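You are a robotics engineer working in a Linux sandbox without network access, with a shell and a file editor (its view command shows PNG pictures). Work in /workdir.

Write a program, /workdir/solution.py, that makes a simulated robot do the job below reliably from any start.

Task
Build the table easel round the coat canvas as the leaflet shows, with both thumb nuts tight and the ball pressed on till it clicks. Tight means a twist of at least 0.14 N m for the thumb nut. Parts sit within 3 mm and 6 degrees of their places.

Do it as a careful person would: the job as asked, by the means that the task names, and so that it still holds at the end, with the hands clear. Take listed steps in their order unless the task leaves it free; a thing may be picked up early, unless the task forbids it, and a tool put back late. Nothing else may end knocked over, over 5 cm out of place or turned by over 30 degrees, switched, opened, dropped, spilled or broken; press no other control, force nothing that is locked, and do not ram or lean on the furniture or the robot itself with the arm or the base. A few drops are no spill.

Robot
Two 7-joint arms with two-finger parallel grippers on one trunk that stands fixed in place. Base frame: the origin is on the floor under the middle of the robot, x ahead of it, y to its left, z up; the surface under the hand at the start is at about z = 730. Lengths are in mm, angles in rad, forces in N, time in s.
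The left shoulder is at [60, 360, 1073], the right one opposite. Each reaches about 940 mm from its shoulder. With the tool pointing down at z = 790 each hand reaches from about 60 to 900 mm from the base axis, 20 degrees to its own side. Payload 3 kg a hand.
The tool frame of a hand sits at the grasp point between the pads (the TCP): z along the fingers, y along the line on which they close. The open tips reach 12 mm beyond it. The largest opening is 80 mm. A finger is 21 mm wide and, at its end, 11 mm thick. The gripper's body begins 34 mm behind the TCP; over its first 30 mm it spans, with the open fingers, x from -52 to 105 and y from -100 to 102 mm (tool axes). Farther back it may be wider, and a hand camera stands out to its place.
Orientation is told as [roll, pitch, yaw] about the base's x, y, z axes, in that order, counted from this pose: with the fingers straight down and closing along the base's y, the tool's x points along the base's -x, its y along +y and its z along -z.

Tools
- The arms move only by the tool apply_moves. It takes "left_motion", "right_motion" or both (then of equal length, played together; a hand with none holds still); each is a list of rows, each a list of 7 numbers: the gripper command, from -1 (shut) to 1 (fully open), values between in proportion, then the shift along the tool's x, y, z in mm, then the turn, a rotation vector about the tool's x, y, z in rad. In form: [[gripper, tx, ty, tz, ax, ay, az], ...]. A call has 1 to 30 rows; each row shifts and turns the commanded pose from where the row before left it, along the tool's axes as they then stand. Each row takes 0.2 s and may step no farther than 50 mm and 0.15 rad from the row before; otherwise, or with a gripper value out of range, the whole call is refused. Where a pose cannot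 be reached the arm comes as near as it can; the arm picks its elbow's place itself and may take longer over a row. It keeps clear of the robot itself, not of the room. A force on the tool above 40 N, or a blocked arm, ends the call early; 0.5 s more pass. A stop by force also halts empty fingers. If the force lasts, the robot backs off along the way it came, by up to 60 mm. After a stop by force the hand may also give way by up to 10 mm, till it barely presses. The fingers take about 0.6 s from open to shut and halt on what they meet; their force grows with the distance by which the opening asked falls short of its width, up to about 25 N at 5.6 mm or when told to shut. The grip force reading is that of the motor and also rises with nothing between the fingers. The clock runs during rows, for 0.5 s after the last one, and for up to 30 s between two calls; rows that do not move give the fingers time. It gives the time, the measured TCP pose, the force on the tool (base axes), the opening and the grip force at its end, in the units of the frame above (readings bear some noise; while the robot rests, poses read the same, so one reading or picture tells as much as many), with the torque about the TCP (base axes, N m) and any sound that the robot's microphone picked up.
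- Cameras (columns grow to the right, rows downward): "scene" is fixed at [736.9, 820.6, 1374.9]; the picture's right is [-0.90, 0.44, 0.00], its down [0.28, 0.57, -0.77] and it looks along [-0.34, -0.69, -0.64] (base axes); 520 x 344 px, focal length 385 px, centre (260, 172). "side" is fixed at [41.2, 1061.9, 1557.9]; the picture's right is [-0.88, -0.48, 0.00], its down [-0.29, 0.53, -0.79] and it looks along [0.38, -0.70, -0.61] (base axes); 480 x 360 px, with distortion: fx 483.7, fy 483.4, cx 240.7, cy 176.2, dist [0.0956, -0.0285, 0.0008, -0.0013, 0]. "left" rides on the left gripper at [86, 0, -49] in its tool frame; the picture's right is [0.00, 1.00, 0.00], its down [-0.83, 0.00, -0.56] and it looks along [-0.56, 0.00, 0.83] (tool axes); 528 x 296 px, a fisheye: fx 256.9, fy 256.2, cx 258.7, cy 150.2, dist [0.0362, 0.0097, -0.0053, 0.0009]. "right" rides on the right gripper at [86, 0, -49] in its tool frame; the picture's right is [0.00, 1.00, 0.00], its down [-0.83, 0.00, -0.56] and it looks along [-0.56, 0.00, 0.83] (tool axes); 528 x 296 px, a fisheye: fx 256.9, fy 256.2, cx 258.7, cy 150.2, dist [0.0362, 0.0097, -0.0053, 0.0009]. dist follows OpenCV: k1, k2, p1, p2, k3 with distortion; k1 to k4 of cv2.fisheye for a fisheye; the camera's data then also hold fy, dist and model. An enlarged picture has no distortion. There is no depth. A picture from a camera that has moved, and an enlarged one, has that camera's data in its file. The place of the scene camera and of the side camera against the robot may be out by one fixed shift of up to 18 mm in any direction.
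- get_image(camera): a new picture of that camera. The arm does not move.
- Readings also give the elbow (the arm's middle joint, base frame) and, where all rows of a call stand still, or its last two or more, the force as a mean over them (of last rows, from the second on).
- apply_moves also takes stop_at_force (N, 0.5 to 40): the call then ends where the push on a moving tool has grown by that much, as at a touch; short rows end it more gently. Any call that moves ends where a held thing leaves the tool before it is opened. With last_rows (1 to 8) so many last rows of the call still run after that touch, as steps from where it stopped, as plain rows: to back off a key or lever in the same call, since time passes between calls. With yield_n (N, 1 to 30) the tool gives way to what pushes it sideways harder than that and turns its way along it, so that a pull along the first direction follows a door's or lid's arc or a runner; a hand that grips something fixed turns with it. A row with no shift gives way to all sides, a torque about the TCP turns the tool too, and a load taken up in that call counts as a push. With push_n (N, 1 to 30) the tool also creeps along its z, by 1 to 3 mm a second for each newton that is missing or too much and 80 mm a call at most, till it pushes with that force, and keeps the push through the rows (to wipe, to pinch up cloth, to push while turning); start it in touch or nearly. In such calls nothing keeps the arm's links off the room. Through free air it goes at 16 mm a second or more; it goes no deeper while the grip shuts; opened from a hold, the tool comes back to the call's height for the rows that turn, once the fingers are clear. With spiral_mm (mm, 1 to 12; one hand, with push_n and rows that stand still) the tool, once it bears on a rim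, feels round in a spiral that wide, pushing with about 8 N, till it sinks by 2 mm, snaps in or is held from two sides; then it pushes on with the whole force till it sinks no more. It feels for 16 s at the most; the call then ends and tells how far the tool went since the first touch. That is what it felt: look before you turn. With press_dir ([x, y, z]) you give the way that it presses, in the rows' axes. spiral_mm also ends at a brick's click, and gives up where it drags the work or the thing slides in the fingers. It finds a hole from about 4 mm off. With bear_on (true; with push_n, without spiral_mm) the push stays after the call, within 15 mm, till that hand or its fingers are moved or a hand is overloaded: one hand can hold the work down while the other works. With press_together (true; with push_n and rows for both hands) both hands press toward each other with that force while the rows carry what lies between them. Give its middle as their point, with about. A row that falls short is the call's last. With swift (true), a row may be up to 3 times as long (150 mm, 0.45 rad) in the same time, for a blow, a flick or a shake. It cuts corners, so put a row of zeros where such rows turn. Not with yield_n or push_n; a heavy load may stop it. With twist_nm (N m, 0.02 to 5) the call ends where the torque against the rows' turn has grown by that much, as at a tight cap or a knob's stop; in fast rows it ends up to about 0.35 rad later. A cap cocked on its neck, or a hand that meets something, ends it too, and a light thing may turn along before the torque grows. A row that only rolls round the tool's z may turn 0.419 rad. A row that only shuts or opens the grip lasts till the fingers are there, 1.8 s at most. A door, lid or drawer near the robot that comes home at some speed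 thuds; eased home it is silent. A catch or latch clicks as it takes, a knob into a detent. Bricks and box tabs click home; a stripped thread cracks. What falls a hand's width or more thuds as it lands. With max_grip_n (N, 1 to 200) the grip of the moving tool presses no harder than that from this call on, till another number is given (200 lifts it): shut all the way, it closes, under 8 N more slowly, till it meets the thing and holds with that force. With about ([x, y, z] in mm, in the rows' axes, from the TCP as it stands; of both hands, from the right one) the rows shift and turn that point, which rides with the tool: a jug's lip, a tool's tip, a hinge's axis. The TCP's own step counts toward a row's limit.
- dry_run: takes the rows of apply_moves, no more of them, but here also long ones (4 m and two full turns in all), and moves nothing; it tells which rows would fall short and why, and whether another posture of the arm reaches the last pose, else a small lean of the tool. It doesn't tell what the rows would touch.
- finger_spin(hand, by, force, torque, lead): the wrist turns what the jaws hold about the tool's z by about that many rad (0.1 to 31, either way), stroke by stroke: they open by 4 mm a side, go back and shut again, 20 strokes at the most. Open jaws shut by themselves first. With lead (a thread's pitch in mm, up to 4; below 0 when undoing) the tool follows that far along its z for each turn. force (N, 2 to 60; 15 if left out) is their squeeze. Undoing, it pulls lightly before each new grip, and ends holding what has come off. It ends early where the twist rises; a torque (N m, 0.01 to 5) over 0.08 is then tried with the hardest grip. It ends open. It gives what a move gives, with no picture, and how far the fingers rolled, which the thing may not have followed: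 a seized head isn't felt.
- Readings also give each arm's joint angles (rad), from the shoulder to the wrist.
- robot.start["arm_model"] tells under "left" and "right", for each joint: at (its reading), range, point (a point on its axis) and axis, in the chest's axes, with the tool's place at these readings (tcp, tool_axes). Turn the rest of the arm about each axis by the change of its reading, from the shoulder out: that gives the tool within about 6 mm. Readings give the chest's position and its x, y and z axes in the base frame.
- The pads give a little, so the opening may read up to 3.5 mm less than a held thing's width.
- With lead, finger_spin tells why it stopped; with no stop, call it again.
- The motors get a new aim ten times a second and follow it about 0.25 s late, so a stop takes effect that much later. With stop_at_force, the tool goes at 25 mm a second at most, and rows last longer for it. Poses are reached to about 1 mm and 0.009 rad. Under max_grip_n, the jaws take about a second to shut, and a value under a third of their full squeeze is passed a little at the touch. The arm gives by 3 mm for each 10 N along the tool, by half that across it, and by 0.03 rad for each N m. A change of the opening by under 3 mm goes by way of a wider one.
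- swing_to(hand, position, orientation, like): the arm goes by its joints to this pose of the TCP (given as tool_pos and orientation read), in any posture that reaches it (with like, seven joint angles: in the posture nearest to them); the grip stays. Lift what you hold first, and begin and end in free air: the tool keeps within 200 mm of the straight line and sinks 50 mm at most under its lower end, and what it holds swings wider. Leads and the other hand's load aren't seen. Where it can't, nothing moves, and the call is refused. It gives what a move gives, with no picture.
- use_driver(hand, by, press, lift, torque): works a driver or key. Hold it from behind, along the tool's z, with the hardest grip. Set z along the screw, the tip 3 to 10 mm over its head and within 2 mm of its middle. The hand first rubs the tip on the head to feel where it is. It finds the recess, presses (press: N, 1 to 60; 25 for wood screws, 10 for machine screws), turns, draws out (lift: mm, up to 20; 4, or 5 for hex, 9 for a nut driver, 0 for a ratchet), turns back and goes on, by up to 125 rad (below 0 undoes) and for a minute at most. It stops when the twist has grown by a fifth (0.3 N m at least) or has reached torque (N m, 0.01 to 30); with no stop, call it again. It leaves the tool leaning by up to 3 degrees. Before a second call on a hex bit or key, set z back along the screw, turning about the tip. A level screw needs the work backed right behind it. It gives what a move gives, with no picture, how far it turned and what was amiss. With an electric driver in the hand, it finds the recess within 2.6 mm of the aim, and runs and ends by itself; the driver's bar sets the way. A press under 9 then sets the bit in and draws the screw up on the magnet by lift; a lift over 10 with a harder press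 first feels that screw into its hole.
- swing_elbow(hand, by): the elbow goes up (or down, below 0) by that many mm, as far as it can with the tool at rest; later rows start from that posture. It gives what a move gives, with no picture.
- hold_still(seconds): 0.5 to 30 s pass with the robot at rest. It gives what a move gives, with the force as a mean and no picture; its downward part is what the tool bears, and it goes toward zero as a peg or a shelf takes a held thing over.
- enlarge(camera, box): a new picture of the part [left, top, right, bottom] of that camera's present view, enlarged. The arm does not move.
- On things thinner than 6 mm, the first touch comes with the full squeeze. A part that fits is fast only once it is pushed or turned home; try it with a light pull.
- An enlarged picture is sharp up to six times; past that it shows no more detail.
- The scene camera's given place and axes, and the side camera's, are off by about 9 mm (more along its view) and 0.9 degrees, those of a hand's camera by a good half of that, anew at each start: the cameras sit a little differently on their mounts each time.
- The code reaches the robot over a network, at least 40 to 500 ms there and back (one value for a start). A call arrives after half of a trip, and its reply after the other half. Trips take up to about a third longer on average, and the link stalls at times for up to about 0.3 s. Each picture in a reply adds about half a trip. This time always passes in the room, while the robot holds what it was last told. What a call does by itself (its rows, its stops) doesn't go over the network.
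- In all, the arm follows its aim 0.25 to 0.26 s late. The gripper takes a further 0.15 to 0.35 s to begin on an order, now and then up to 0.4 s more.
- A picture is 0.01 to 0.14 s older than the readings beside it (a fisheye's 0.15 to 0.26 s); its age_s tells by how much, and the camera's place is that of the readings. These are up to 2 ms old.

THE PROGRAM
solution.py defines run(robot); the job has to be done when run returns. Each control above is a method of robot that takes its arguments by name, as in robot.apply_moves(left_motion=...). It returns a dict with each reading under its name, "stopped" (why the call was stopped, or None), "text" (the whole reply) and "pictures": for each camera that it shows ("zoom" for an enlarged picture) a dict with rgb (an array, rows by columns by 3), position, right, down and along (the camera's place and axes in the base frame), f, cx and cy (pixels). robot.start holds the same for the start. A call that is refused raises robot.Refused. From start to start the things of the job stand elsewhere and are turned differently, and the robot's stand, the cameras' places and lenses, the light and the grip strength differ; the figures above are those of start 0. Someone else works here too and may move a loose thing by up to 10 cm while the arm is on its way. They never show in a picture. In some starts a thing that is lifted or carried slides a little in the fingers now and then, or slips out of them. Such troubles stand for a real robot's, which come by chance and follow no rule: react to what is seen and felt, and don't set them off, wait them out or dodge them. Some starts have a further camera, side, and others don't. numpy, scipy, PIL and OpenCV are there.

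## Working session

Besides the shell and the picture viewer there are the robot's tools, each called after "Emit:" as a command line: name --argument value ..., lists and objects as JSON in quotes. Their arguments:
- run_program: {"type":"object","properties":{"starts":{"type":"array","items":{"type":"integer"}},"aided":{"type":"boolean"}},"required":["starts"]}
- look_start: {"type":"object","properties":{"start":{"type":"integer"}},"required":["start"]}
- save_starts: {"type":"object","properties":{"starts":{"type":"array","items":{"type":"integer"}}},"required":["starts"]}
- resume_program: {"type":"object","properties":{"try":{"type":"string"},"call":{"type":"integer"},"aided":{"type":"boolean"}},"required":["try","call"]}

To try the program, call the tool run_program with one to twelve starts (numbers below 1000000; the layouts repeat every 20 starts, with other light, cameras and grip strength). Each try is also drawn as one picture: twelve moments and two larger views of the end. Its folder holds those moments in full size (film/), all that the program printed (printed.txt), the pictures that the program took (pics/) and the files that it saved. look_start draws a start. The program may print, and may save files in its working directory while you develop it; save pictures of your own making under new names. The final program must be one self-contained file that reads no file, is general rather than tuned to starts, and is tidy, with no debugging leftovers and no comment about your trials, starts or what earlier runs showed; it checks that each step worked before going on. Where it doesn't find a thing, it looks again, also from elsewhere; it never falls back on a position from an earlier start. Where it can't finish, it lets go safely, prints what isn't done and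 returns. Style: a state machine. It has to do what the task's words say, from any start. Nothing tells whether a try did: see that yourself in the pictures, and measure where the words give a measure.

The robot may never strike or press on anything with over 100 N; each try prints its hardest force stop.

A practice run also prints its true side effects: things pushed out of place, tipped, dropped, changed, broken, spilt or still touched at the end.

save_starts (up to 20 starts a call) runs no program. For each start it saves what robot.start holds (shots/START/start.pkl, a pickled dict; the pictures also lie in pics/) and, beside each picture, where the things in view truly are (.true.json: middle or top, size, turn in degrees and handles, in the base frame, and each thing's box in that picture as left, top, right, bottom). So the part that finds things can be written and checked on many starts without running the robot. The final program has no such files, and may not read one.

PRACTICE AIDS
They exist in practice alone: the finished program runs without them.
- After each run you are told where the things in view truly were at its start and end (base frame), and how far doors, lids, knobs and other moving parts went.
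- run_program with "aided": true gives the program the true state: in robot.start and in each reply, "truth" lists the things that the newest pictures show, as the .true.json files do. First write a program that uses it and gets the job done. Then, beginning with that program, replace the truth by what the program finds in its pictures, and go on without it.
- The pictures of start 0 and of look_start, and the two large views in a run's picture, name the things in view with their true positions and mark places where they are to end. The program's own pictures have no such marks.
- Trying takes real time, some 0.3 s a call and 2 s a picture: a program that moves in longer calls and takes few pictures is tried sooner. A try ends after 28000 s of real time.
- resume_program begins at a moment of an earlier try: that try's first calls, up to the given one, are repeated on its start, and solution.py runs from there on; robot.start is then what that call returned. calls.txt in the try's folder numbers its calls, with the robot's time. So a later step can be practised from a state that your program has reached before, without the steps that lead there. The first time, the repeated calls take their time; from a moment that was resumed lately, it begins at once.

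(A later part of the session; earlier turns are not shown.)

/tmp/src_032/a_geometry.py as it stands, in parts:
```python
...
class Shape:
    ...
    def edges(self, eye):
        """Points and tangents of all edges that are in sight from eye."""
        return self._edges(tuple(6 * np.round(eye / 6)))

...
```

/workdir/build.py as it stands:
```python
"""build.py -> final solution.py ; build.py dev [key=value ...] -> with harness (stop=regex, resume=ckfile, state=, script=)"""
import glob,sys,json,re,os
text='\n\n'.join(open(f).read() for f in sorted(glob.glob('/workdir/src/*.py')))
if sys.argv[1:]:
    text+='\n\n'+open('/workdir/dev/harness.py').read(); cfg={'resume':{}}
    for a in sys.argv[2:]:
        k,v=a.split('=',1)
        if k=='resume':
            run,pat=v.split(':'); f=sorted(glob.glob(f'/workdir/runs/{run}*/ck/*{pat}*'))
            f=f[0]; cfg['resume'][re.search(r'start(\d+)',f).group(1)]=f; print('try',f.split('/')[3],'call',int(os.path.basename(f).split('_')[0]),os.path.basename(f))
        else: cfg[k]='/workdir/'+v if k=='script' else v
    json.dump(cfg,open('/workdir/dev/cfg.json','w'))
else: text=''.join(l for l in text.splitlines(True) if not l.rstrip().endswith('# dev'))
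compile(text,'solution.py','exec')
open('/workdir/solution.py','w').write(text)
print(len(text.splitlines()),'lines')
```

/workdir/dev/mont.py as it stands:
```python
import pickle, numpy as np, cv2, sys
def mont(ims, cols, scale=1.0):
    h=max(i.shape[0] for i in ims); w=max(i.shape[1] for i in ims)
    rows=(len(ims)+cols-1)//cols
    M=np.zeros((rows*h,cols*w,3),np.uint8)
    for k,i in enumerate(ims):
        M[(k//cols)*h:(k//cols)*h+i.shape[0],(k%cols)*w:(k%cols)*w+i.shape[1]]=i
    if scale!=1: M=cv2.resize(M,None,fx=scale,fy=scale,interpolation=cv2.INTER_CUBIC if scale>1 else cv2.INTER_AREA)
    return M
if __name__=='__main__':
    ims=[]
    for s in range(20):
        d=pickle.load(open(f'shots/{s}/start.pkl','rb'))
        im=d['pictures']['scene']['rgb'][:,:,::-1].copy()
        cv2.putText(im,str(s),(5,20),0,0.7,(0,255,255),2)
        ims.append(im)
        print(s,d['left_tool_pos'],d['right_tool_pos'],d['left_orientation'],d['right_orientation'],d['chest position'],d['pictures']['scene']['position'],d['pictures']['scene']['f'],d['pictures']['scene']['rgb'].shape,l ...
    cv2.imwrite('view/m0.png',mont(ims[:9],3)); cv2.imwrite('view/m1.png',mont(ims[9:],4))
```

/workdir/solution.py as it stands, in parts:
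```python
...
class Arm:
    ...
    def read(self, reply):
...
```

```bash
cd /workdir && sed -n 2900,3420p solution.py
```

```text
def screw_down(arm, stroke, height):
    """Turn a nut, that is about that high over its seat, down its thread; tells whether it got tight."""
    for _ in range(int((height + 2) / NUT_LEAD * 24 / (len(stroke) - 1)) + 1):
        if turn_once(arm, stroke, 18, LIGHT_GRIP, NUT_TOUCH):
            if any(turn_once(arm, stroke[:4], 3.8, FULL_GRIP, NUT_TWIST) for _ in range(3)):
                return True
    return False


def unscrew(arm, stroke, turns):
    arm.move(*stroke, pace=18)
    for _ in range(int(turns * 24 / (len(stroke) - 1)) + 1):
        turn_once(arm, stroke[::-1], 10, FULL_GRIP, 2 * NUT_TWIST)
    arm.move(*stroke[::-1], pace=18)


# ---------------------------------------------------------------------------
# The state machine
# ---------------------------------------------------------------------------

State = enum.Enum('State', 'SURVEY FORESEE NEXT_STEP FIND SHOVE SHIFT_BOX PICK CARRY HAND_OVER PUT_DOWN ALIGN '
                           'INSERT CONFIRM SCREW VERIFY PUSH RECOVER REVIEW FINISH GIVE_UP DONE')
AT_EASEL = (State.INSERT, State.CONFIRM, State.SCREW, State.PUSH)
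PATIENCE = 12              # how often one step may come back to the same state
FAULTS = (Trouble, ArithmeticError, LookupError, ValueError, cv2.error)      # the last ones: a fit came to nothing


class Builder:
    """Builds the easel step by step. Each state is a method that gives the next state."""

    def __init__(self, robot):
        self.rig, self.world = Rig(robot), World()
        self.scout, self.easel = Scout(self.rig, self.world), None
        self.state, self.failed = State.SURVEY, None
        self.visits = Counter()            # of each state, in the present step
        self.step = self.part = self.arm = None
        self.views = None                  # of the part where it lies
        self.option = None                 # the planned use of a grip
        self.errands = []                  # parts that are only to be set aside, the last one first
        self.set_aside = []                # in the present step
        self.box_shifted = False           # it is moved once at most, so that it stays near its place
        self.fastened = False              # the nut has been felt to be tight, or the ball heard to click
        self.misses = 0                    # looks in a row that did not show the part in its place
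        self.doubted = None                # the name of a step done that is to be checked again
        self.doubts = Counter()            # how often each has been

    def run(self):
        while self.state is not State.DONE:
            self.visits[self.state] += 1
            try:
                self.state = getattr(self, self.state.name.lower())()
            except FAULTS as trouble:
                print(f'{self.state.name}: {trouble}')
                if self.state is not State.RECOVER:
                    self.failed = self.state
                if self.option and self.state not in (State.FIND, State.VERIFY, State.RECOVER):
                    self.option.arm.snags.append(self.option.tool)
                self.state = State.RECOVER
            if self.visits[self.state] >= PATIENCE:
                self.state = State.GIVE_UP

    # ----- measuring the present step's part against its place -----

    def place(self, offset=(0, 0, 0)):
        return self.easel.place(self.step, offset)

    def shortfall(self):
        return self.easel.shortfall(self.step, self.part)

    def watch(self, points, ahead=()):
        """Pictures of some points, from the working hand and from the free one at several places.

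        They are chosen to tell best where things are across the part's way in. The free hand ends
        well clear of the poses ahead of the working one.
        """
        watcher, middle = self.rig.other(self.arm), points.mean(0)
        size = 2 * np.linalg.norm(points - middle, axis=1).max() + 60
        axis = self.place()[:3, :3] @ unit(self.step.way[0])
        views = [self.arm.picture(middle, size)]

        def dislike(directions):
            sights = [unit(view.eye - middle) * (1 if i else 0.6) for i, view in enumerate(views)]
            known = 1.05 * np.eye(3) + sum(s @ s * np.eye(3) - np.outer(s, s) for s in sights)
            spread = np.linalg.inv(known - directions[:, :, None] * directions[:, None])
            return (2.5 * np.log(np.trace(spread, axis1=1, axis2=2) - spread @ axis @ axis)
                    + sum(2.0 * (directions @ sight > 0.97) for sight in sights[1:]))

        for distance, clear_of in ((170, ()), (170, ()), (250, ahead))[:3 if ahead else 2]:
            if go_and_see(self.world, watcher, points, max(distance, size), dislike, [self.part], clear_of,
                          (54, 41, 29, 17)):
                views.append(watcher.picture(middle, size))
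            elif clear_of:
                park(self.world, watcher)
        return views

    def watch_way(self):
        """Pictures of the held part and the mouth of its hole; the free hand ends clear of the way in and out."""
        arm, step, vertices = self.arm, self.step, self.part.shape.vertices
        ahead = [self.place(offset) @ arm.grasp for offset in offsets_in(step)[::2]]
        ahead += [arm.pose, ahead[0] @ frame(-STROKE * Z)]
        entry = apply(self.place(step.way[-1]), vertices[::1 + len(vertices) // 40])
        return self.watch(np.vstack([outline_points(self.part), entry]), ahead)

    def glance(self):
        """A picture of the part from each hand as it stands."""
        return [arm.picture(self.part.centre, 2 * self.part.shape.radius + 60) for arm in self.rig.arms]

    def with_box(self, views):
        """The views and a wider one, after they have been used to follow the box."""
        views = [*views, self.rig.other(self.arm).picture(self.easel.box.centre, 280)]
        self.easel.follow_box(views)
        return views

    def play(self):
        """The certainty of the held part's pose: it can slide between the pads and turn about their line."""
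        tilt = 0.02 if self.part.kind in ROUND else 0.003
        return certainty((4, 0.2, 4, tilt, 0.02 if self.part.kind == 'ball' else 0.07, tilt), self.part, self.arm.pose)

    def measure_grasp(self, views):
        """See how the part lies in the fingers."""
        arm, part, others = self.arm, self.part, self.world.screens(self.part)
        starts = [part.pose, *scan(part.shape, part.pose, slides(arm.pose, Y, 21, 0.3), views, others)]
        starts = [right_way_round(part.kind, pose, views) for pose in starts]
        pose, share = best_fit(part.shape, starts, views, others, self.play(), 0.06)
        part.pose, arm.grasp = pose, inv(pose) @ arm.pose

    def measure_held(self, views):
        """Renew the poses of the held part and of the easel from the same pictures."""
        arm, part = self.arm, self.part
        self.measure_grasp(views)
        self.easel.measure(self.with_box(views), [Tie(part, None, part.pose, self.play())])
        arm.grasp = inv(part.pose) @ arm.pose

    def locate(self, views):
        """Look for the loose part along its way in; tells whether it is there."""
        part, step, views = self.part, self.step, self.with_box(views)
        others, axis = self.world.screens(part), unit(step.way[0])
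        short, entry = max(self.easel.miss(step, part)[0], 0), min(np.linalg.norm(step.way[0]), 20)
        shorts = sorted(np.arange(0, max(short, entry) + 6, 5), key=lambda distance: abs(distance - short))
        starts = [self.place(distance * axis) for distance in shorts]
        play = FITS[step.kind].play + np.r_[0.7 + 3 * np.abs(axis), 0, 0, 0]
        last, part.pose = part.pose, starts[0]
        margin = 0.07 if self.arm.held else 0.02
        part.pose = best_fit(part.shape, starts, views, others, certainty(play, part, starts[0]), margin)[0]
        self.easel.measure(views, self.easel.ties(step, part, slack=3))
        share, count = agreement(part.shape, part.pose, views, others, 0.7)
        if share < 0.55 or count < 30:
            part.pose = last
            return False
        return True

    def gone_in(self, views):
        """See anew where the held part is; tells whether it has entered its hole."""
        step, arm = self.step, self.arm
        if not self.locate(views):
            self.measure_held(views)
        depth, aside = self.easel.miss(step, self.part, TIPS.get(step.kind, np.zeros(3)))
        arm.grasp = inv(self.part.pose) @ arm.pose
        return -6 < depth < max(np.linalg.norm(step.way[0]) - 2.5, 3) and np.linalg.norm(aside) < 3.5

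    def doubt(self, views, least):
        """Take note of a built part that the views do not bear out; tells whether there is one."""
        self.doubted = next((name for name in self.easel.doubtful(views, least) if self.doubts[name] < 2), None)
        return bool(self.doubted)

    # ----- states -----

    def survey(self):
        self.world.things, self.world.mat = [], None
        self.scout.survey()
        self.easel = Easel(self.world, self.scout.box)
        return State.FORESEE

    def foresee(self):
        """Parts that the growing easel would shut in are to be set aside first."""
        self.errands = [part for part in self.world.loose() if self.easel.shuts_in(self.rig, part)]
        return State.NEXT_STEP

    def next_step(self):
        self.visits.clear()
        self.world.forget('bump')
        self.fastened, self.option, self.set_aside = False, None, []
        for arm in self.rig.arms:
            arm.snags = []
        if self.doubted:
            self.step, self.part, self.fastened = NAMED[self.doubted], self.easel.parts[self.doubted], True
            self.doubts[self.doubted] += 1
            self.doubted = None
            return State.VERIFY
        self.step = next((step for step in STEPS if step.name not in self.easel.parts), None)
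        return State.FIND if self.step else State.REVIEW

    def berth(self, world):
        return None if self.errands else self.easel.berth(world, self.rig, self.step, self.part)

    def plan_from_table(self, world):
        takes = plan_takes(world, self.rig, self.part, rough=bool(self.errands))
        routes = [plan_route(world, self.rig, self.part, takes, self.berth(world))]
        if self.errands and self.part.kind != 'canvas' and not any(take.cost < 9 for take in takes):
            means = [('shove', [self.part])]
            if not (self.box_shifted or world.on_deck(self.part)):
                means.append(('shift_box', list(self.easel.parts.values())))
            routes += [Route(push.cost + 3, by, push) for by, movers in means
                       for push in plan_shoves(world, self.rig, self.part, movers)]
        return min(routes, key=lambda route: route.cost)

    def find(self):
        """Look at the part, and choose a grip from which it can go on; what is in the way is set aside first."""
        wanted = self.errands[-1] if self.errands else Thing(self.step.kind, self.place())
        part, self.views = self.scout.find(wanted.kind, wanted.centre)
        self.part = part
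        route, snagged = self.plan_from_table(self.world), self.visits[State.PICK] > 1 + self.visits[State.CARRY]
        if route.cost > 7 or snagged:
            points = [outline_points(part)]
            if not self.errands:
                points += [apply(self.place(offset), part.shape.vertices) for offset in offsets_in(self.step)]
            movable = [thing for thing in self.world.loose() if thing not in (part, *self.errands, *self.set_aside)]
            thing = hindrance(self.world, np.vstack(points), movable, route.cost + 3 * snagged, self.plan_from_table)
            if thing:
                self.errands.append(thing)
                return State.FIND
        if not route.by:
            if self.errands:
                return self.end_errand()
            if part in self.set_aside:
                self.set_aside = []
                raise Trouble(f'the {self.step.name} cannot be gripped where it lies')
            self.errands.append(part)
            return State.FIND
        if route.by in ('shove', 'shift_box'):
            self.option = route.option
            return State[route.by.upper()]
        self.option = route.option.before
        return State.PICK

    def end_errand(self):
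        self.set_aside += [self.part, self.errands.pop()]
        self.visits = Counter({State.RECOVER: self.visits[State.RECOVER]})
        return State.NEXT_STEP if self.doubted else State.FIND

    def shove(self):
        """Push the part along the table, to where the fingers can close on it."""
        self.scout.take_turn(self.option.arm)
        self.part.pose = shifted(self.part.pose, push_along(self.world, self.option, 4))
        return State.FIND

    def shift_box(self):
        """Push the box a little way off a part that lies too close to it."""
        self.scout.take_turn(self.option.arm)
        self.easel.lost = self.box_shifted = True
        self.easel.move_to(shifted(self.easel.box.pose, push_along(self.world, self.option, 14)))
        self.easel.move_to(self.scout.find_box())
        self.errands = [part for part in self.world.loose() if part not in self.errands
                        and self.easel.shuts_in(self.rig, part)] + self.errands
        return State.FIND

    def pick(self):
        """Take a last look at the part from above it, and take it up."""
        take, part = self.option, self.part
        arm = self.arm = self.scout.take_turn(take.arm)
        arm.set_opening(take.opening)
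        travel(self.world, arm, take.tool @ frame(-STROKE * Z), take.posture)
        view, others = arm.picture(part.centre, 2 * part.shape.radius + 30), self.world.screens(part)
        pose = fit(part.shape, part.pose, [*self.views, view], (2, 1.5, 1, 0.7), (2, 2, 1, 0.003, 0.003, 0.03), others)
        share, count = agreement(part.shape, pose, [view], others, 1.0)
        if count > 15 and share < 0.45:
            raise Trouble(f'the {part.kind} is no longer where it was')
        try:
            grasp(arm, part, pose @ inv(part.pose) @ take.tool, take.grip)
        except Bump:
            if self.visits[State.PICK] > 1 + self.visits[State.CARRY]:
                self.world.mark_bump(arm)
            raise
        arm.move(shifted(arm.aim, 15 * Z), shifted(arm.aim, 60 * Z))
        return State.CARRY

    def hold(self):
        """The present grip, as an option to go on from."""
        return Option(0, self.arm, Grip(self.arm.grasp, max(self.arm.width, self.arm.opening - 2), 0, margin=0.2))

    def carry(self):
        """Take the part to where it waits at the easel, or else see to a change of the grip."""
        arm, berth = self.arm, self.berth(self.world)
        route = plan_route(self.world, self.rig, self.part, [self.hold()], berth)
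        if not route.by:
            self.option = plan_drop(self.world, self.rig, self.part, self.hold())
            return State.PUT_DOWN
        self.option = route.option
        if route.by != 'direct':
            return State.HAND_OVER if route.by == 'hand_over' else State.PUT_DOWN
        arm.grasp = inv(berth.way[0]) @ self.option.tool
        goal = berth.way[-1] @ arm.grasp
        if gap(arm.pose, goal)[0] > 20 or not try_travel(self.world, arm, goal, arm.q):
            travel(self.world, self.scout.take_turn(arm), goal, self.option.posture)
        return State.ALIGN

    def hand_over(self):
        giver, taker, part, passing = self.arm, self.option.arm, self.part, self.option
        self.scout.take_turn(giver)
        places = list(itertools.islice(meetings(self.world, giver, passing), 12))
        if not places:
            raise Trouble('the hands find no place to meet')
        if not any(try_travel(self.world, giver, pose) for pose in places):
            travel(self.world, giver, places[0])
        taker.set_opening(passing.opening)
        planned = giver.grasp
        self.measure_grasp(self.watch(outline_points(part)))
        if (np.array(gap(inv(planned), inv(giver.grasp))) > (2.5, 0.08)).any():
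            return State.CARRY
        moved = (giver.pose @ inv(giver.grasp) - giver.pose @ inv(planned))[:3, 3]
        tool = giver.pose @ passing.tool
        tool = tool @ frame((moved @ tool[:3, 1]) * Y)
        travel(self.world, taker, tool @ frame(-STROKE * Z))
        hold = inv(giver.pose @ inv(planned)) @ giver.pose @ passing.tool
        grasp(taker, part, tool, passing.grip._replace(pose=hold))
        self.arm = taker
        release(self.world, giver, giver.width + PASSING_SPARE)
        park(self.world, giver)
        return State.CARRY

    def put_down(self):
        arm, put = self.scout.take_turn(self.arm), self.option
        travel(self.world, arm, shifted(put.tool, 60 * Z), put.posture)
        if not (arm.feel(shifted(put.tool, 8 * Z), 3) or arm.feel(shifted(put.tool, -8 * Z), 3, pace=1.2)):
            raise Trouble('the table was not felt')
        release(self.world, arm, put.opening)
        return self.end_errand() if self.errands else State.FIND

    def align(self):
        """Measure how the part lies in the fingers and against its place."""
        arm, part, step = self.arm, self.part, self.step
        planned, views = arm.grasp, self.watch_way()
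        self.measure_held(views)
        if agreement(part.shape, part.pose, views, self.world.screens(part), 0.7)[0] < 0.5:
            raise Trouble(f'the {step.name} is not seen to lie squarely in the fingers')
        if self.doubt(views, 0.4):
            self.errands.append(part)
            return State.CARRY
        return State.CARRY if (np.array(gap(planned, arm.grasp)) > (4, 0.08)).any() else State.INSERT

    def insert(self):
        """Bring the part to the mouth of its hole, find the way in with a light touch, and push it home."""
        step = self.step
        insertion = Insertion(self.arm, self.easel, step, self.visits[State.INSERT])
        self.rig.clicked = False
        insertion.enter()
        if step.kind in ('nut', 'ball'):
            insertion.press()
        else:
            insertion.drive(FITS[step.kind].let_go[self.option.stop] or -4.0)
        self.fastened = step.kind == 'ball' and self.rig.clicked
        return State.CONFIRM

    def confirm(self):
        """Let go only when the part is seen, or the ball heard, to have gone in."""
        step, arm, felt = self.step, self.arm, self.arm.grasp
        if not (self.gone_in(self.glance()) or self.fastened):
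            arm.grasp, self.part.pose = felt, arm.pose @ inv(felt)
            if not self.gone_in(self.watch_way()):
                raise Trouble(f'the {step.name} did not go in')
        release(self.world, arm, self.option.opening)
        return State.SCREW if step.kind == 'nut' else State.VERIFY

    def screw(self):
        """Turn the nut down its stud till it is tight. One that has bound on the way is first turned back."""
        stroke, self.option = plan_stroke(self.world, self.rig, self.part, self.place())
        arm = self.arm = self.scout.take_turn(self.option.arm)
        arm.set_opening(self.option.opening)
        travel(self.world, arm, stroke[0] @ frame(-STROKE * Z), self.option.posture)
        come_up(arm, stroke[0])
        if self.fastened:
            unscrew(arm, stroke, 1.5)
        self.fastened = screw_down(arm, stroke, max(self.shortfall(), 0) + 1.5 * self.fastened)
        back_out(self.world, arm)
        arm.set_opening(60, max_grip_n=FULL_GRIP)
        return State.VERIFY

    def verify(self):
        """See that the part is there, and how far in."""
        part, kind = self.part, self.step.kind
        points = np.vstack([outline_points(part), apply(self.place() @ inv(part.pose), outline_points(part))])
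        watching = gap(self.rig.other(self.arm).pose, rest_pose(self.rig.other(self.arm)))[0] > 10
        if not (watching and self.locate(self.glance())) and not self.locate(self.watch(points)):
            return self.not_there()
        self.misses = 0
        again = State.SCREW if kind == 'nut' else State.PUSH
        if self.shortfall() > (1.5 if self.visits[again] < 2 else 2.5):
            return again
        if kind in ('nut', 'ball') and not self.fastened and self.visits[again] < 3:
            return again
        part.built_in, self.easel.parts[self.step.name] = True, part
        return State.NEXT_STEP

    def not_there(self):
        """The part is not seen in its place: look with the other hand, and then for where it has gone."""
        self.misses += 1
        if self.misses < 2:
            self.arm = self.rig.other(self.arm)
            return State.VERIFY
        print(f'The {self.step.name} is not in its place.')
        self.misses, self.fastened = 0, False
        self.easel.parts.pop(self.step.name, None)
        if self.easel.carries_others(self.step.name):
            return State.GIVE_UP
        self.scout.look_for(self.part)
        return State.FIND

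    def push(self):
        """Press the part home with the fingertips. A canvas that is in the clamp's way is tipped back first."""
        easel, step, part = self.easel, self.step, self.part
        if step.kind == 'clamp' and easel.shortfall(NAMED['canvas'], easel.parts['canvas']) > 1.5:
            step, part = NAMED['canvas'], easel.parts['canvas']
        axis, out = -push_direction(step.kind), easel.shortfall(step, part) + 12
        way = [easel.place(step, short * axis) for short in np.linspace(0, out, int(out / 18) + 2)]
        options = Berth(self.world, self.rig, part, way, (0,)).extend(fresh_options(self.rig.arms, pokes(step.kind)))
        if not options:
            raise Trouble(f'the fingers cannot get at the {step.name}')
        option = self.option = options[0]
        arm, hold = self.scout.take_turn(option.arm), inv(way[0]) @ option.tool
        self.arm, start = arm, way[-1] @ hold
        arm.set_opening(0)
        travel(self.world, arm, start @ frame(-30 * Z), option.posture)
        arm.move(start)
        force = min(FITS[step.kind].push * min(1 + 0.3 * (self.visits[State.PUSH] - 1), 2), 37)
        self.rig.clicked = False
        arm.feel(easel.place(step, (-14 if step.kind == 'ball' else -3) * axis) @ hold, force, pace=1.0)
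        self.fastened |= self.rig.clicked
        arm.move(start)
        back_out(self.world, arm)
        arm.set_opening(60)
        return State.VERIFY

    def draw_out(self):
        """Straighten the held part, and take it out the way it came; each further try may pull harder."""
        step, arm, axis = self.step, self.arm, unit(self.step.way[0])
        offsets = offsets_in(step)
        near = np.argmin([gap(self.place(offset), self.part.pose)[0] for offset in offsets])
        offsets = offsets[near + 1:] or offsets[-1:]
        if len(step.on) > 1:
            self.measure_grasp(self.glance())
            depth = max(self.easel.miss(step, self.part, y * Y)[0] for y in SIDE_Y.values())
            offsets = [depth * axis, *(offset for offset in offsets if offset @ axis > depth)]
        poses = [self.place(offset) @ arm.grasp for offset in offsets]
        if arm.follow(poses, 2.5, stop_at_force=2 + 2 * self.visits[State.RECOVER]):
            self.measure_held(self.watch_way())
            raise Trouble(f'the {step.name} catches on its way out')

    def recover(self):
        """Get the hands clear, and take the step up again from where it stands."""
        world, part = self.world, self.part
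        for arm in self.rig.arms:
            if not arm.held:
                get_clear(world, arm)
        if self.failed in (State.SURVEY, State.FORESEE, State.REVIEW, State.FINISH):
            return self.failed
        holder = next((arm for arm in self.rig.arms if arm.held), None)
        if holder:
            self.arm = holder
            if self.failed is State.INSERT and part.kind == 'clamp':     # drawing it off might lift the mast as well
                return State.CONFIRM
            if self.failed in AT_EASEL:
                self.draw_out()
            elif world.lift(part.shape, part.pose) < 30:
                holder.move(shifted(holder.aim, 50 * Z))
            elif self.failed is State.CARRY and self.visits[State.RECOVER] % 3 == 2:
                park(world, holder)
        if self.easel.lost:
            self.easel.move_to(self.scout.find_box())
        if holder:
            return State.CARRY
        if self.failed in (*AT_EASEL, State.VERIFY):
            return State.VERIFY
        if part in world.loose() and world.lift(part.shape, part.pose) > 14:
            self.scout.look_for(part)
        elif self.failed is State.PICK and self.visits[State.PICK] % 3 == 2:
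            self.scout.take_stock()
        return State.FIND

    def review(self):
        """Look the finished easel over from several sides."""
        views = [view for arm in self.rig.arms[::-1] for view in self.scout.views_from(
            arm, [(azimuth * arm.outward[1], 30, 330) for azimuth in (15, 85)], self.easel.parts.values(), 340)]
        if not views:
            raise Trouble('the easel cannot be seen')
        self.easel.follow_box(views)
        self.easel.measure(views)
        return State.NEXT_STEP if self.doubt(views, 0.55) else State.FINISH

    def finish(self):
        """Take the hands away."""
        for arm in self.rig.arms:
            park(self.world, arm)
        print('The easel is built.')
        return State.DONE

    def give_up(self):
        """Put down what is held, take the hands away, and tell what is not done."""
        for arm in self.rig.arms:
            with contextlib.suppress(*FAULTS):
                if arm.held:
                    self.arm = arm
                    self.option = plan_drop(self.world, self.rig, arm.held, self.hold())
                    self.put_down()
            with contextlib.suppress(*FAULTS):
                if arm.held:
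                    arm.feel(shifted(arm.aim, -500 * Z), 3)
                    release(self.world, arm, arm.width + 10)
                get_clear(self.world, arm)
                park(self.world, arm)
        done = set(self.easel.parts) - {self.step and self.step.name} if self.easel else ()
        print('Not done:', ', '.join(step.name for step in STEPS if step.name not in done) or 'the last check')
        return State.DONE


def run(robot):
    cv2.setNumThreads(1)
    Builder(robot).run()
```

```bash
cd /workdir && grep -n -A22 'def _one_thread' dev/harness.py; grep -n '# dev' src/*.py | cut -c1-170; python3 -c "
import numpy, scipy; print(numpy.__version__, scipy.__version__)
try:
    import threadpoolctl; print(threadpoolctl.threadpool_info())
except Exception as e: print(e)
"; env | grep -i -E 'thread|omp|blas'; grep -a -h 'cpu' runs/047_start123/log.txt | tail -2 | cut -c1-200
```

```text
63:def _one_thread():
65-        for n in ('scipy_openblas_set_num_threads64_','scipy_openblas_set_num_threads'):
66-            try: getattr(ctypes.CDLL(l),n)(1)
67-            except Exception: pass
68-_one_thread()
69-def run(robot):
70-    cv2.setNumThreads(1)
71-    cfg=json.load(open('/workdir/dev/cfg.json')); _D.stop=cfg.get('stop'); _D.most=int(cfg.get('most',99)); _D.cap=float(cfg.get('cap',2600)); _D.real=float(cfg.get('real',4000)); spy=_Spy(robot); _D.n0=0
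72-    try:
73-        if robot.start.get('clock',1)>0.5:
74-            start=re.search(r'start(\d+)',os.getcwd()).group(1); fn=cfg['resume'][start]
75-            b=_load(fn,spy); _D.n=_D.n0=int(os.path.basename(fn).split('_')[0]); note('resumed',fn)
76-            for k in [k for k,v in vars(b).items() if hasattr(Builder,k) or isinstance(v,_Any)]: delattr(b,k)
77-            for k,v in vars(Builder(types.SimpleNamespace(start=pickle.load(open(f'/workdir/shots/{int(start)%20}/start.pkl','rb'))))).items():
78-                if k not in vars(b): setattr(b,k,v)
79-            vars(b.world).setdefault('deck',None); _D.stop=cfg.get('stop'+start,_D.stop)
80-            if cfg.get('state'): b.state=State[cfg['state']]
81-        else: b=Builder(spy)
82-        start=re.search(r'start(\d+)',os.getcwd()).group(1)
83-        if cfg.get('skip'+start): STEPS[:]=[s for s in STEPS if not re.search(cfg['skip'+start],s.name)]
84-        if cfg.get('script'+start): cfg['script']='/workdir/'+cfg['script'+start]
85-        if cfg.get('script'): exec(open(cfg['script']).read(),{**globals(),'b':b})
src/f_search.py:201:    note('hole', scores.max(), outs[scores.argmax()])  # dev
src/f_search.py:219:    note('knob', brass)  # dev
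src/f_search.py:305:    note('lay flat', kind, np.degrees(np.arccos(min(rest @ up, 1))), lift, tuple(shares))  # dev
src/g_scout.py:127:            note('fixed', p6(world.mat.pose), found and len(found), len(views))  # dev
src/g_scout.py:130:            snap('fixed', views + first, [(SHAPES['mat'], world.mat.pose)])  # dev
src/g_scout.py:138:        note('calibrated', tuple(shares))  # dev
src/g_scout.py:250:            snap('canvas', views, [(canvas.shape, place)])  # dev
src/i_steps.py:134:        note('box', p6(inv(box.pose) @ pose), share, count)  # dev
src/i_steps.py:148:        note('easel', p6(self.box.pose), [p6(inv(v.given @ v.camera.offset) @ v.pose)[:3] for v in views])  # dev
src/i_steps.py:154:        note('shares', ' '.join(f'{name[:7]}:{share:.2f}/{count}' for name, (share, count) in seen.items() if count > 20 and share < 0.7))  # dev
src/j_handling.py:30:    note('closed', arm.opening, grip.width, p6(inv(tool) @ arm.pose), arm.force)  # dev
src/j_handling.py:46:    note('released', arm.force, arm.opening)  # dev
src/j_handling.py:67:    note('shoved', gone, arm.force)  # dev
src/j_handling.py:126:        note('  dip', self.bearing(), self.miss(), 'aside', self.aside, 'load', self.load() - self.unloaded, 'sag', p6(self.sag))  # dev
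src/j_handling.py:140:            note('  caught' if stopped else '  entered', hop, self.miss(), self.bearing())  # dev
src/j_handling.py:173:            note('  bound' if stopped else '  fed', self.miss(), 'aside', self.aside, 'F', push, 'M', arm.moment)  # dev
src/j_handling.py:191:        note('  pressed', self.miss(), self.straight(0)[:3, :3].T @ self.arm.force)  # dev
src/j_handling.py:233:    before = arm.force, arm.moment  # dev
src/j_handling.py:235:    note('  stroke', stopped, gap(stroke[0], arm.pose), 'F', before[0], arm.force, 'M', before[1], arm.moment, arm.opening)  # dev
src/k_builder.py:33:            checkpoint(self)  # dev
src/k_builder.py:39:                note('TROUBLE', trouble if isinstance(trouble, Trouble) else traceback.format_exc())  # dev
src/k_builder.py:111:        note('in hand', p6(inv(arm.pose) @ pose @ arm.grasp), share)  # dev
src/k_builder.py:119:        note('joint', p6(inv(arm.pose) @ part.pose @ arm.grasp), 'supports', [p6(inv(self.easel.box.pose @ PLACES[name]) @ self.easel.parts[name].pos
src/k_builder.py:120:        snap(self.state.name, views, [(t.shape, t.pose) for t in (part, *self.easel.parts.values())], self.world.screens())  # dev
src/k_builder.py:136:        note('locate', p6(inv(self.place()) @ part.pose), share, count)  # dev
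src/k_builder.py:137:        snap(self.state.name, views, [(t.shape, t.pose) for t in (part, *self.easel.parts.values())], self.world.screens())  # dev
src/k_builder.py:149:        note('confirm', p6(inv(self.place()) @ self.part.pose), 'slid', p6(inv(arm.pose) @ self.part.pose @ arm.grasp))  # dev
src/k_builder.py:163:        note('world', p6(self.world.mat.pose), p6(self.scout.box.pose), self.scout.missing(), [p6(a.camera.offset) for a in self.rig.arms])  # dev
src/k_builder.py:170:        note('errands', [(t.kind, t.centre) for t in self.errands])  # dev
src/k_builder.py:213:            note('hindrance', route.cost, thing and thing.kind)  # dev
src/k_builder.py:227:            note('shove', route.cost, self.option.before.cost, self.option.arm.side, self.option.before.tool[:3, 3], self.option.tool[:3, 3], self.op
src/k_builder.py:230:        note('part', p6(self.part.pose), 'plan', route.by, self.option.arm.side, self.option.cost, route.option.cost, 'grip', p6(self.option.grip.pos
src/k_builder.py:263:        note('last look', p6(inv(part.pose) @ pose), share, count)  # dev
src/k_builder.py:264:        snap('pick', [*self.views, view], [(part.shape, pose)], others)  # dev
src/k_builder.py:286:            note('drop', p6(self.option.tool))  # dev
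src/k_builder.py:289:        note('route', route.by, route.option.cost, 'z', route.option.tool[:3, 2], 'x', route.option.tool[:3, 0], route.option.opening, route.option.s
src/k_builder.py:327:        note('put', p6(inv(put.tool) @ arm.pose))  # dev
src/k_builder.py:354:        note('clicked', self.rig.clicked)  # dev
src/k_builder.py:370:        note('stroke plan', self.option.arm.side, self.option.cost, len(stroke), stroke[0][:3, 2], stroke[-1][:3, 2], self.option.posture)  # dev
src/k_builder.py:425:        note('reach', arm.side, option.cost, p6(hold), option.tool[:3, 2])  # dev
src/k_builder.py:433:        note('pushed', p6(inv(easel.place(step)) @ arm.pose @ inv(hold)), arm.force, self.fastened)  # dev
src/k_builder.py:493:        snap('review', views, [(t.shape, t.pose) for t in self.easel.parts.values()], self.world.screens())  # dev
src/k_builder.py:494:        note('final', *[f'{step.name}: {p6(inv(self.easel.place(step)) @ self.easel.parts[step.name].pose)}' for step in STEPS])  # dev
2.3.5 1.16.1
No module named 'threadpoolctl'
[1052 1972s] == - FINISH cpu 371 real 2562 mem 332
[1053 1978s] == - DONE cpu 372 real 2564 mem 332
```

```bash
cd /workdir && sed -n 1,40p dev/carries.py | cut -c1-200; sed -n 1,30p dev/lib.py | cut -c1-200; nproc; python3 -c "import os; print(os.sched_getaffinity(0), os.cpu_count())"; cat /sys/fs/cgroup/cpu.max 2>/dev/null
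```

```text
exec(open('/workdir/dev/lib.py').read())
note=lambda *a:None
def carries(pattern):
    for d in sorted(glob.glob(f'/workdir/runs/{pattern}')):
        cks=sorted(glob.glob(d+'/ck/*.pkl'))
        for a,b in zip(cks,cks[1:]):
            if a.endswith('CARRY.pkl') and b.endswith('ALIGN.pkl') and a.split('/')[-1][:4]!=b.split('/')[-1][:4]:
                A,B=_load(a),_load(b); A.world.deck=None
                if gap(A.arm.pose,B.arm.pose)[0]<25: continue
                o=A.rig.other(A.arm); oB=B.rig.other(B.arm); o.pose,o.q=oB.pose,oB.q
                yield d[-3:]+' '+os.path.basename(a)[:-10],A,B.arm.pose,B.arm.q
def edge(w,P):
    l=apply(inv(w.mat.pose),P)[...,:2]; return np.minimum(l-TABLE[0],TABLE[1]-l).min(-1)
if __name__=='__main__':
    rows=[]
    for name,A,goal,q in carries(sys.argv[1]):
        arm=A.arm; t=time.time(); way=plan_travel(A.world,arm,goal,q,hard=True); t=time.time()-t
        if not way: print(name,'NO WAY'); continue
        poses,_=joint_path(arm,[arm.q,*way]); P=np.array([apply(T@inv(arm.grasp),arm.held.shape.centre) for T in poses]); e=edge(A.world,P)
        L=np.linalg.norm(np.diff(P,axis=0),axis=1).sum()
        rows.append((e.min(),min(e[0],e[-1]),P[:,2].max()-max(P[0,2],P[-1,2]),L,t))
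        if e.min()<min(e[0],e[-1],120)-25 or rows[-1][2]>130: print(name,len(way),'edge',e[[0,-1]].round(),e.min().round(),'z',P[[0,-1],2].round(),P[:,2].max().round(),'len',L.round(),round(t,1))
    r=np.array(rows); print(len(r),'near edge',(r[:,0]<np.minimum(r[:,1],120)-25).mean(),'mean rise',r[:,2].mean(),'len',r[:,3].mean(),'t',r[:,4].mean())
import glob,pickle,sys,time
sys.path.insert(0,'/workdir/dev')
from mont import mont
for _f in sorted(glob.glob('/workdir/src/*.py')): exec(compile(open(_f).read(),_f,'exec'))
np.set_printoptions(precision=2,suppress=True,linewidth=160)
def overlay(view,things,up=1,col=(0,0,255),flip=True,others=(),label=None):
    im=view.rgb[:,:,::-1].copy()
    if up!=1: im=cv2.resize(im,None,fx=up,fy=up,interpolation=cv2.INTER_CUBIC)
    for sh,T in things:
        p,px,n=visible_edges(sh,T,view,others)
        for q in px: cv2.circle(im,tuple(int(round(((v+0.5)*up-0.5)*16)) for v in q),14,col,-1,cv2.LINE_AA,4)
    if flip: im=im[::-1,::-1].copy()
    if label: cv2.putText(im,label,(5,20),0,0.6,(0,255,255),2)
    return im
def p6(T): return np.r_[T[:3,3],np.degrees(rotvec(T))]
def edge_report(sh,T,views,reach=1.2):
    """per straight edge: 3D offset of the real edge from the model's"""
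    acc={}
    for v in views:
        p,px,n=visible_edges(sh,T,v)
        if not len(p): continue
        sc=v.scale(apply(T,sh.centre)); off,st=nearest_edges(v,px,n,reach*sc)
        r=pixel_rates(v,apply(T,p),n)@T[:3,:3]/sc
        for i in range(len(p)):
            j=np.flatnonzero((sh.points==p[i]).all(1))
            if not len(j): continue
            t=np.abs(sh.tangents[j[0]])
            if t.max()<0.99999: continue
            key=tuple('*' if t[a]>0.5 else round(float(p[i,a]),1) for a in range(3))
            acc.setdefault(key,[]).append((*r[i],off[i]/sc,st[i]))
2
{0, 1} 2
```

```bash
cd /workdir && bench(){ ( time ( for i in 1 2 3 4; do python3 dev/carries.py 047_start123 > /tmp/b$i.txt 2>&1 & done; wait ) ) 2>&1 | tr '\n' ' '; echo; tail -1 /tmp/b1.txt; }; echo multi; bench; export OPENBLAS_NUM_THREADS=1; echo single; bench
```

```text
multi
 real	0m43.092s user	1m20.792s sys	0m1.156s 
15 near edge 0.0 mean rise 16.083363810877305 len 457.5535736885652 t 2.408528788884481
single
 real	0m37.469s user	1m12.878s sys	0m0.751s 
15 near edge 0.0 mean rise 16.083363810877305 len 457.5535736885652 t 2.2047255198160807
```

```bash
cd /workdir && python3 - <<'E'
p='src/a_geometry.py'
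s=open(p).read()
doc='''"""Builds the table easel round the coat canvas, in the leaflet's order.

The hands' cameras find the mat, the box and the loose parts by fitting models of their edges. For each
step a state machine (Builder) picks the part up, measures it in the fingers, feels it into its place,
checks that it is there, and takes the step up again if it is not.
"""

'''
if not s.startswith('"""'): open(p,'w').write(doc+s)
E
python3 build.py && head -20 solution.py && grep -n -E 'open\(|note\(|snap\(|checkpoint|truth|# dev|traceback' solution.py; python3 -m pyflakes solution.py 2>&1 | head; python3 -c "import importlib.util,time;t=time.time();s=importlib.util.spec_from_file_location('s','solution.py');m=importlib.util.module_from_spec(s);s.loader.exec_module(m);print('import ok',round(time.time()-t,1))"; rm -rf __pycache__; cp solution.py dev/final_v1.py; df -h /workdir | tail -1
```

```text
3424 lines
"""Builds the table easel round the coat canvas, in the leaflet's order.

The hands' cameras find the mat, the box and the loose parts by fitting models of their edges. For each
step a state machine (Builder) picks the part up, measures it in the fingers, feels it into its place,
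checks that it is there, and takes the step up again if it is not.
"""

import contextlib
import enum
import functools
import itertools
from collections import Counter, namedtuple

import cv2
import numpy as np
from scipy.linalg import block_diag
from scipy.spatial import ConvexHull, cKDTree
from scipy.spatial.transform import Rotation

# ---------------------------------------------------------------------------
python3.13: No module named pyflakes
import ok 1.3
/dev/vda        252G   40G   42G  50% /
```

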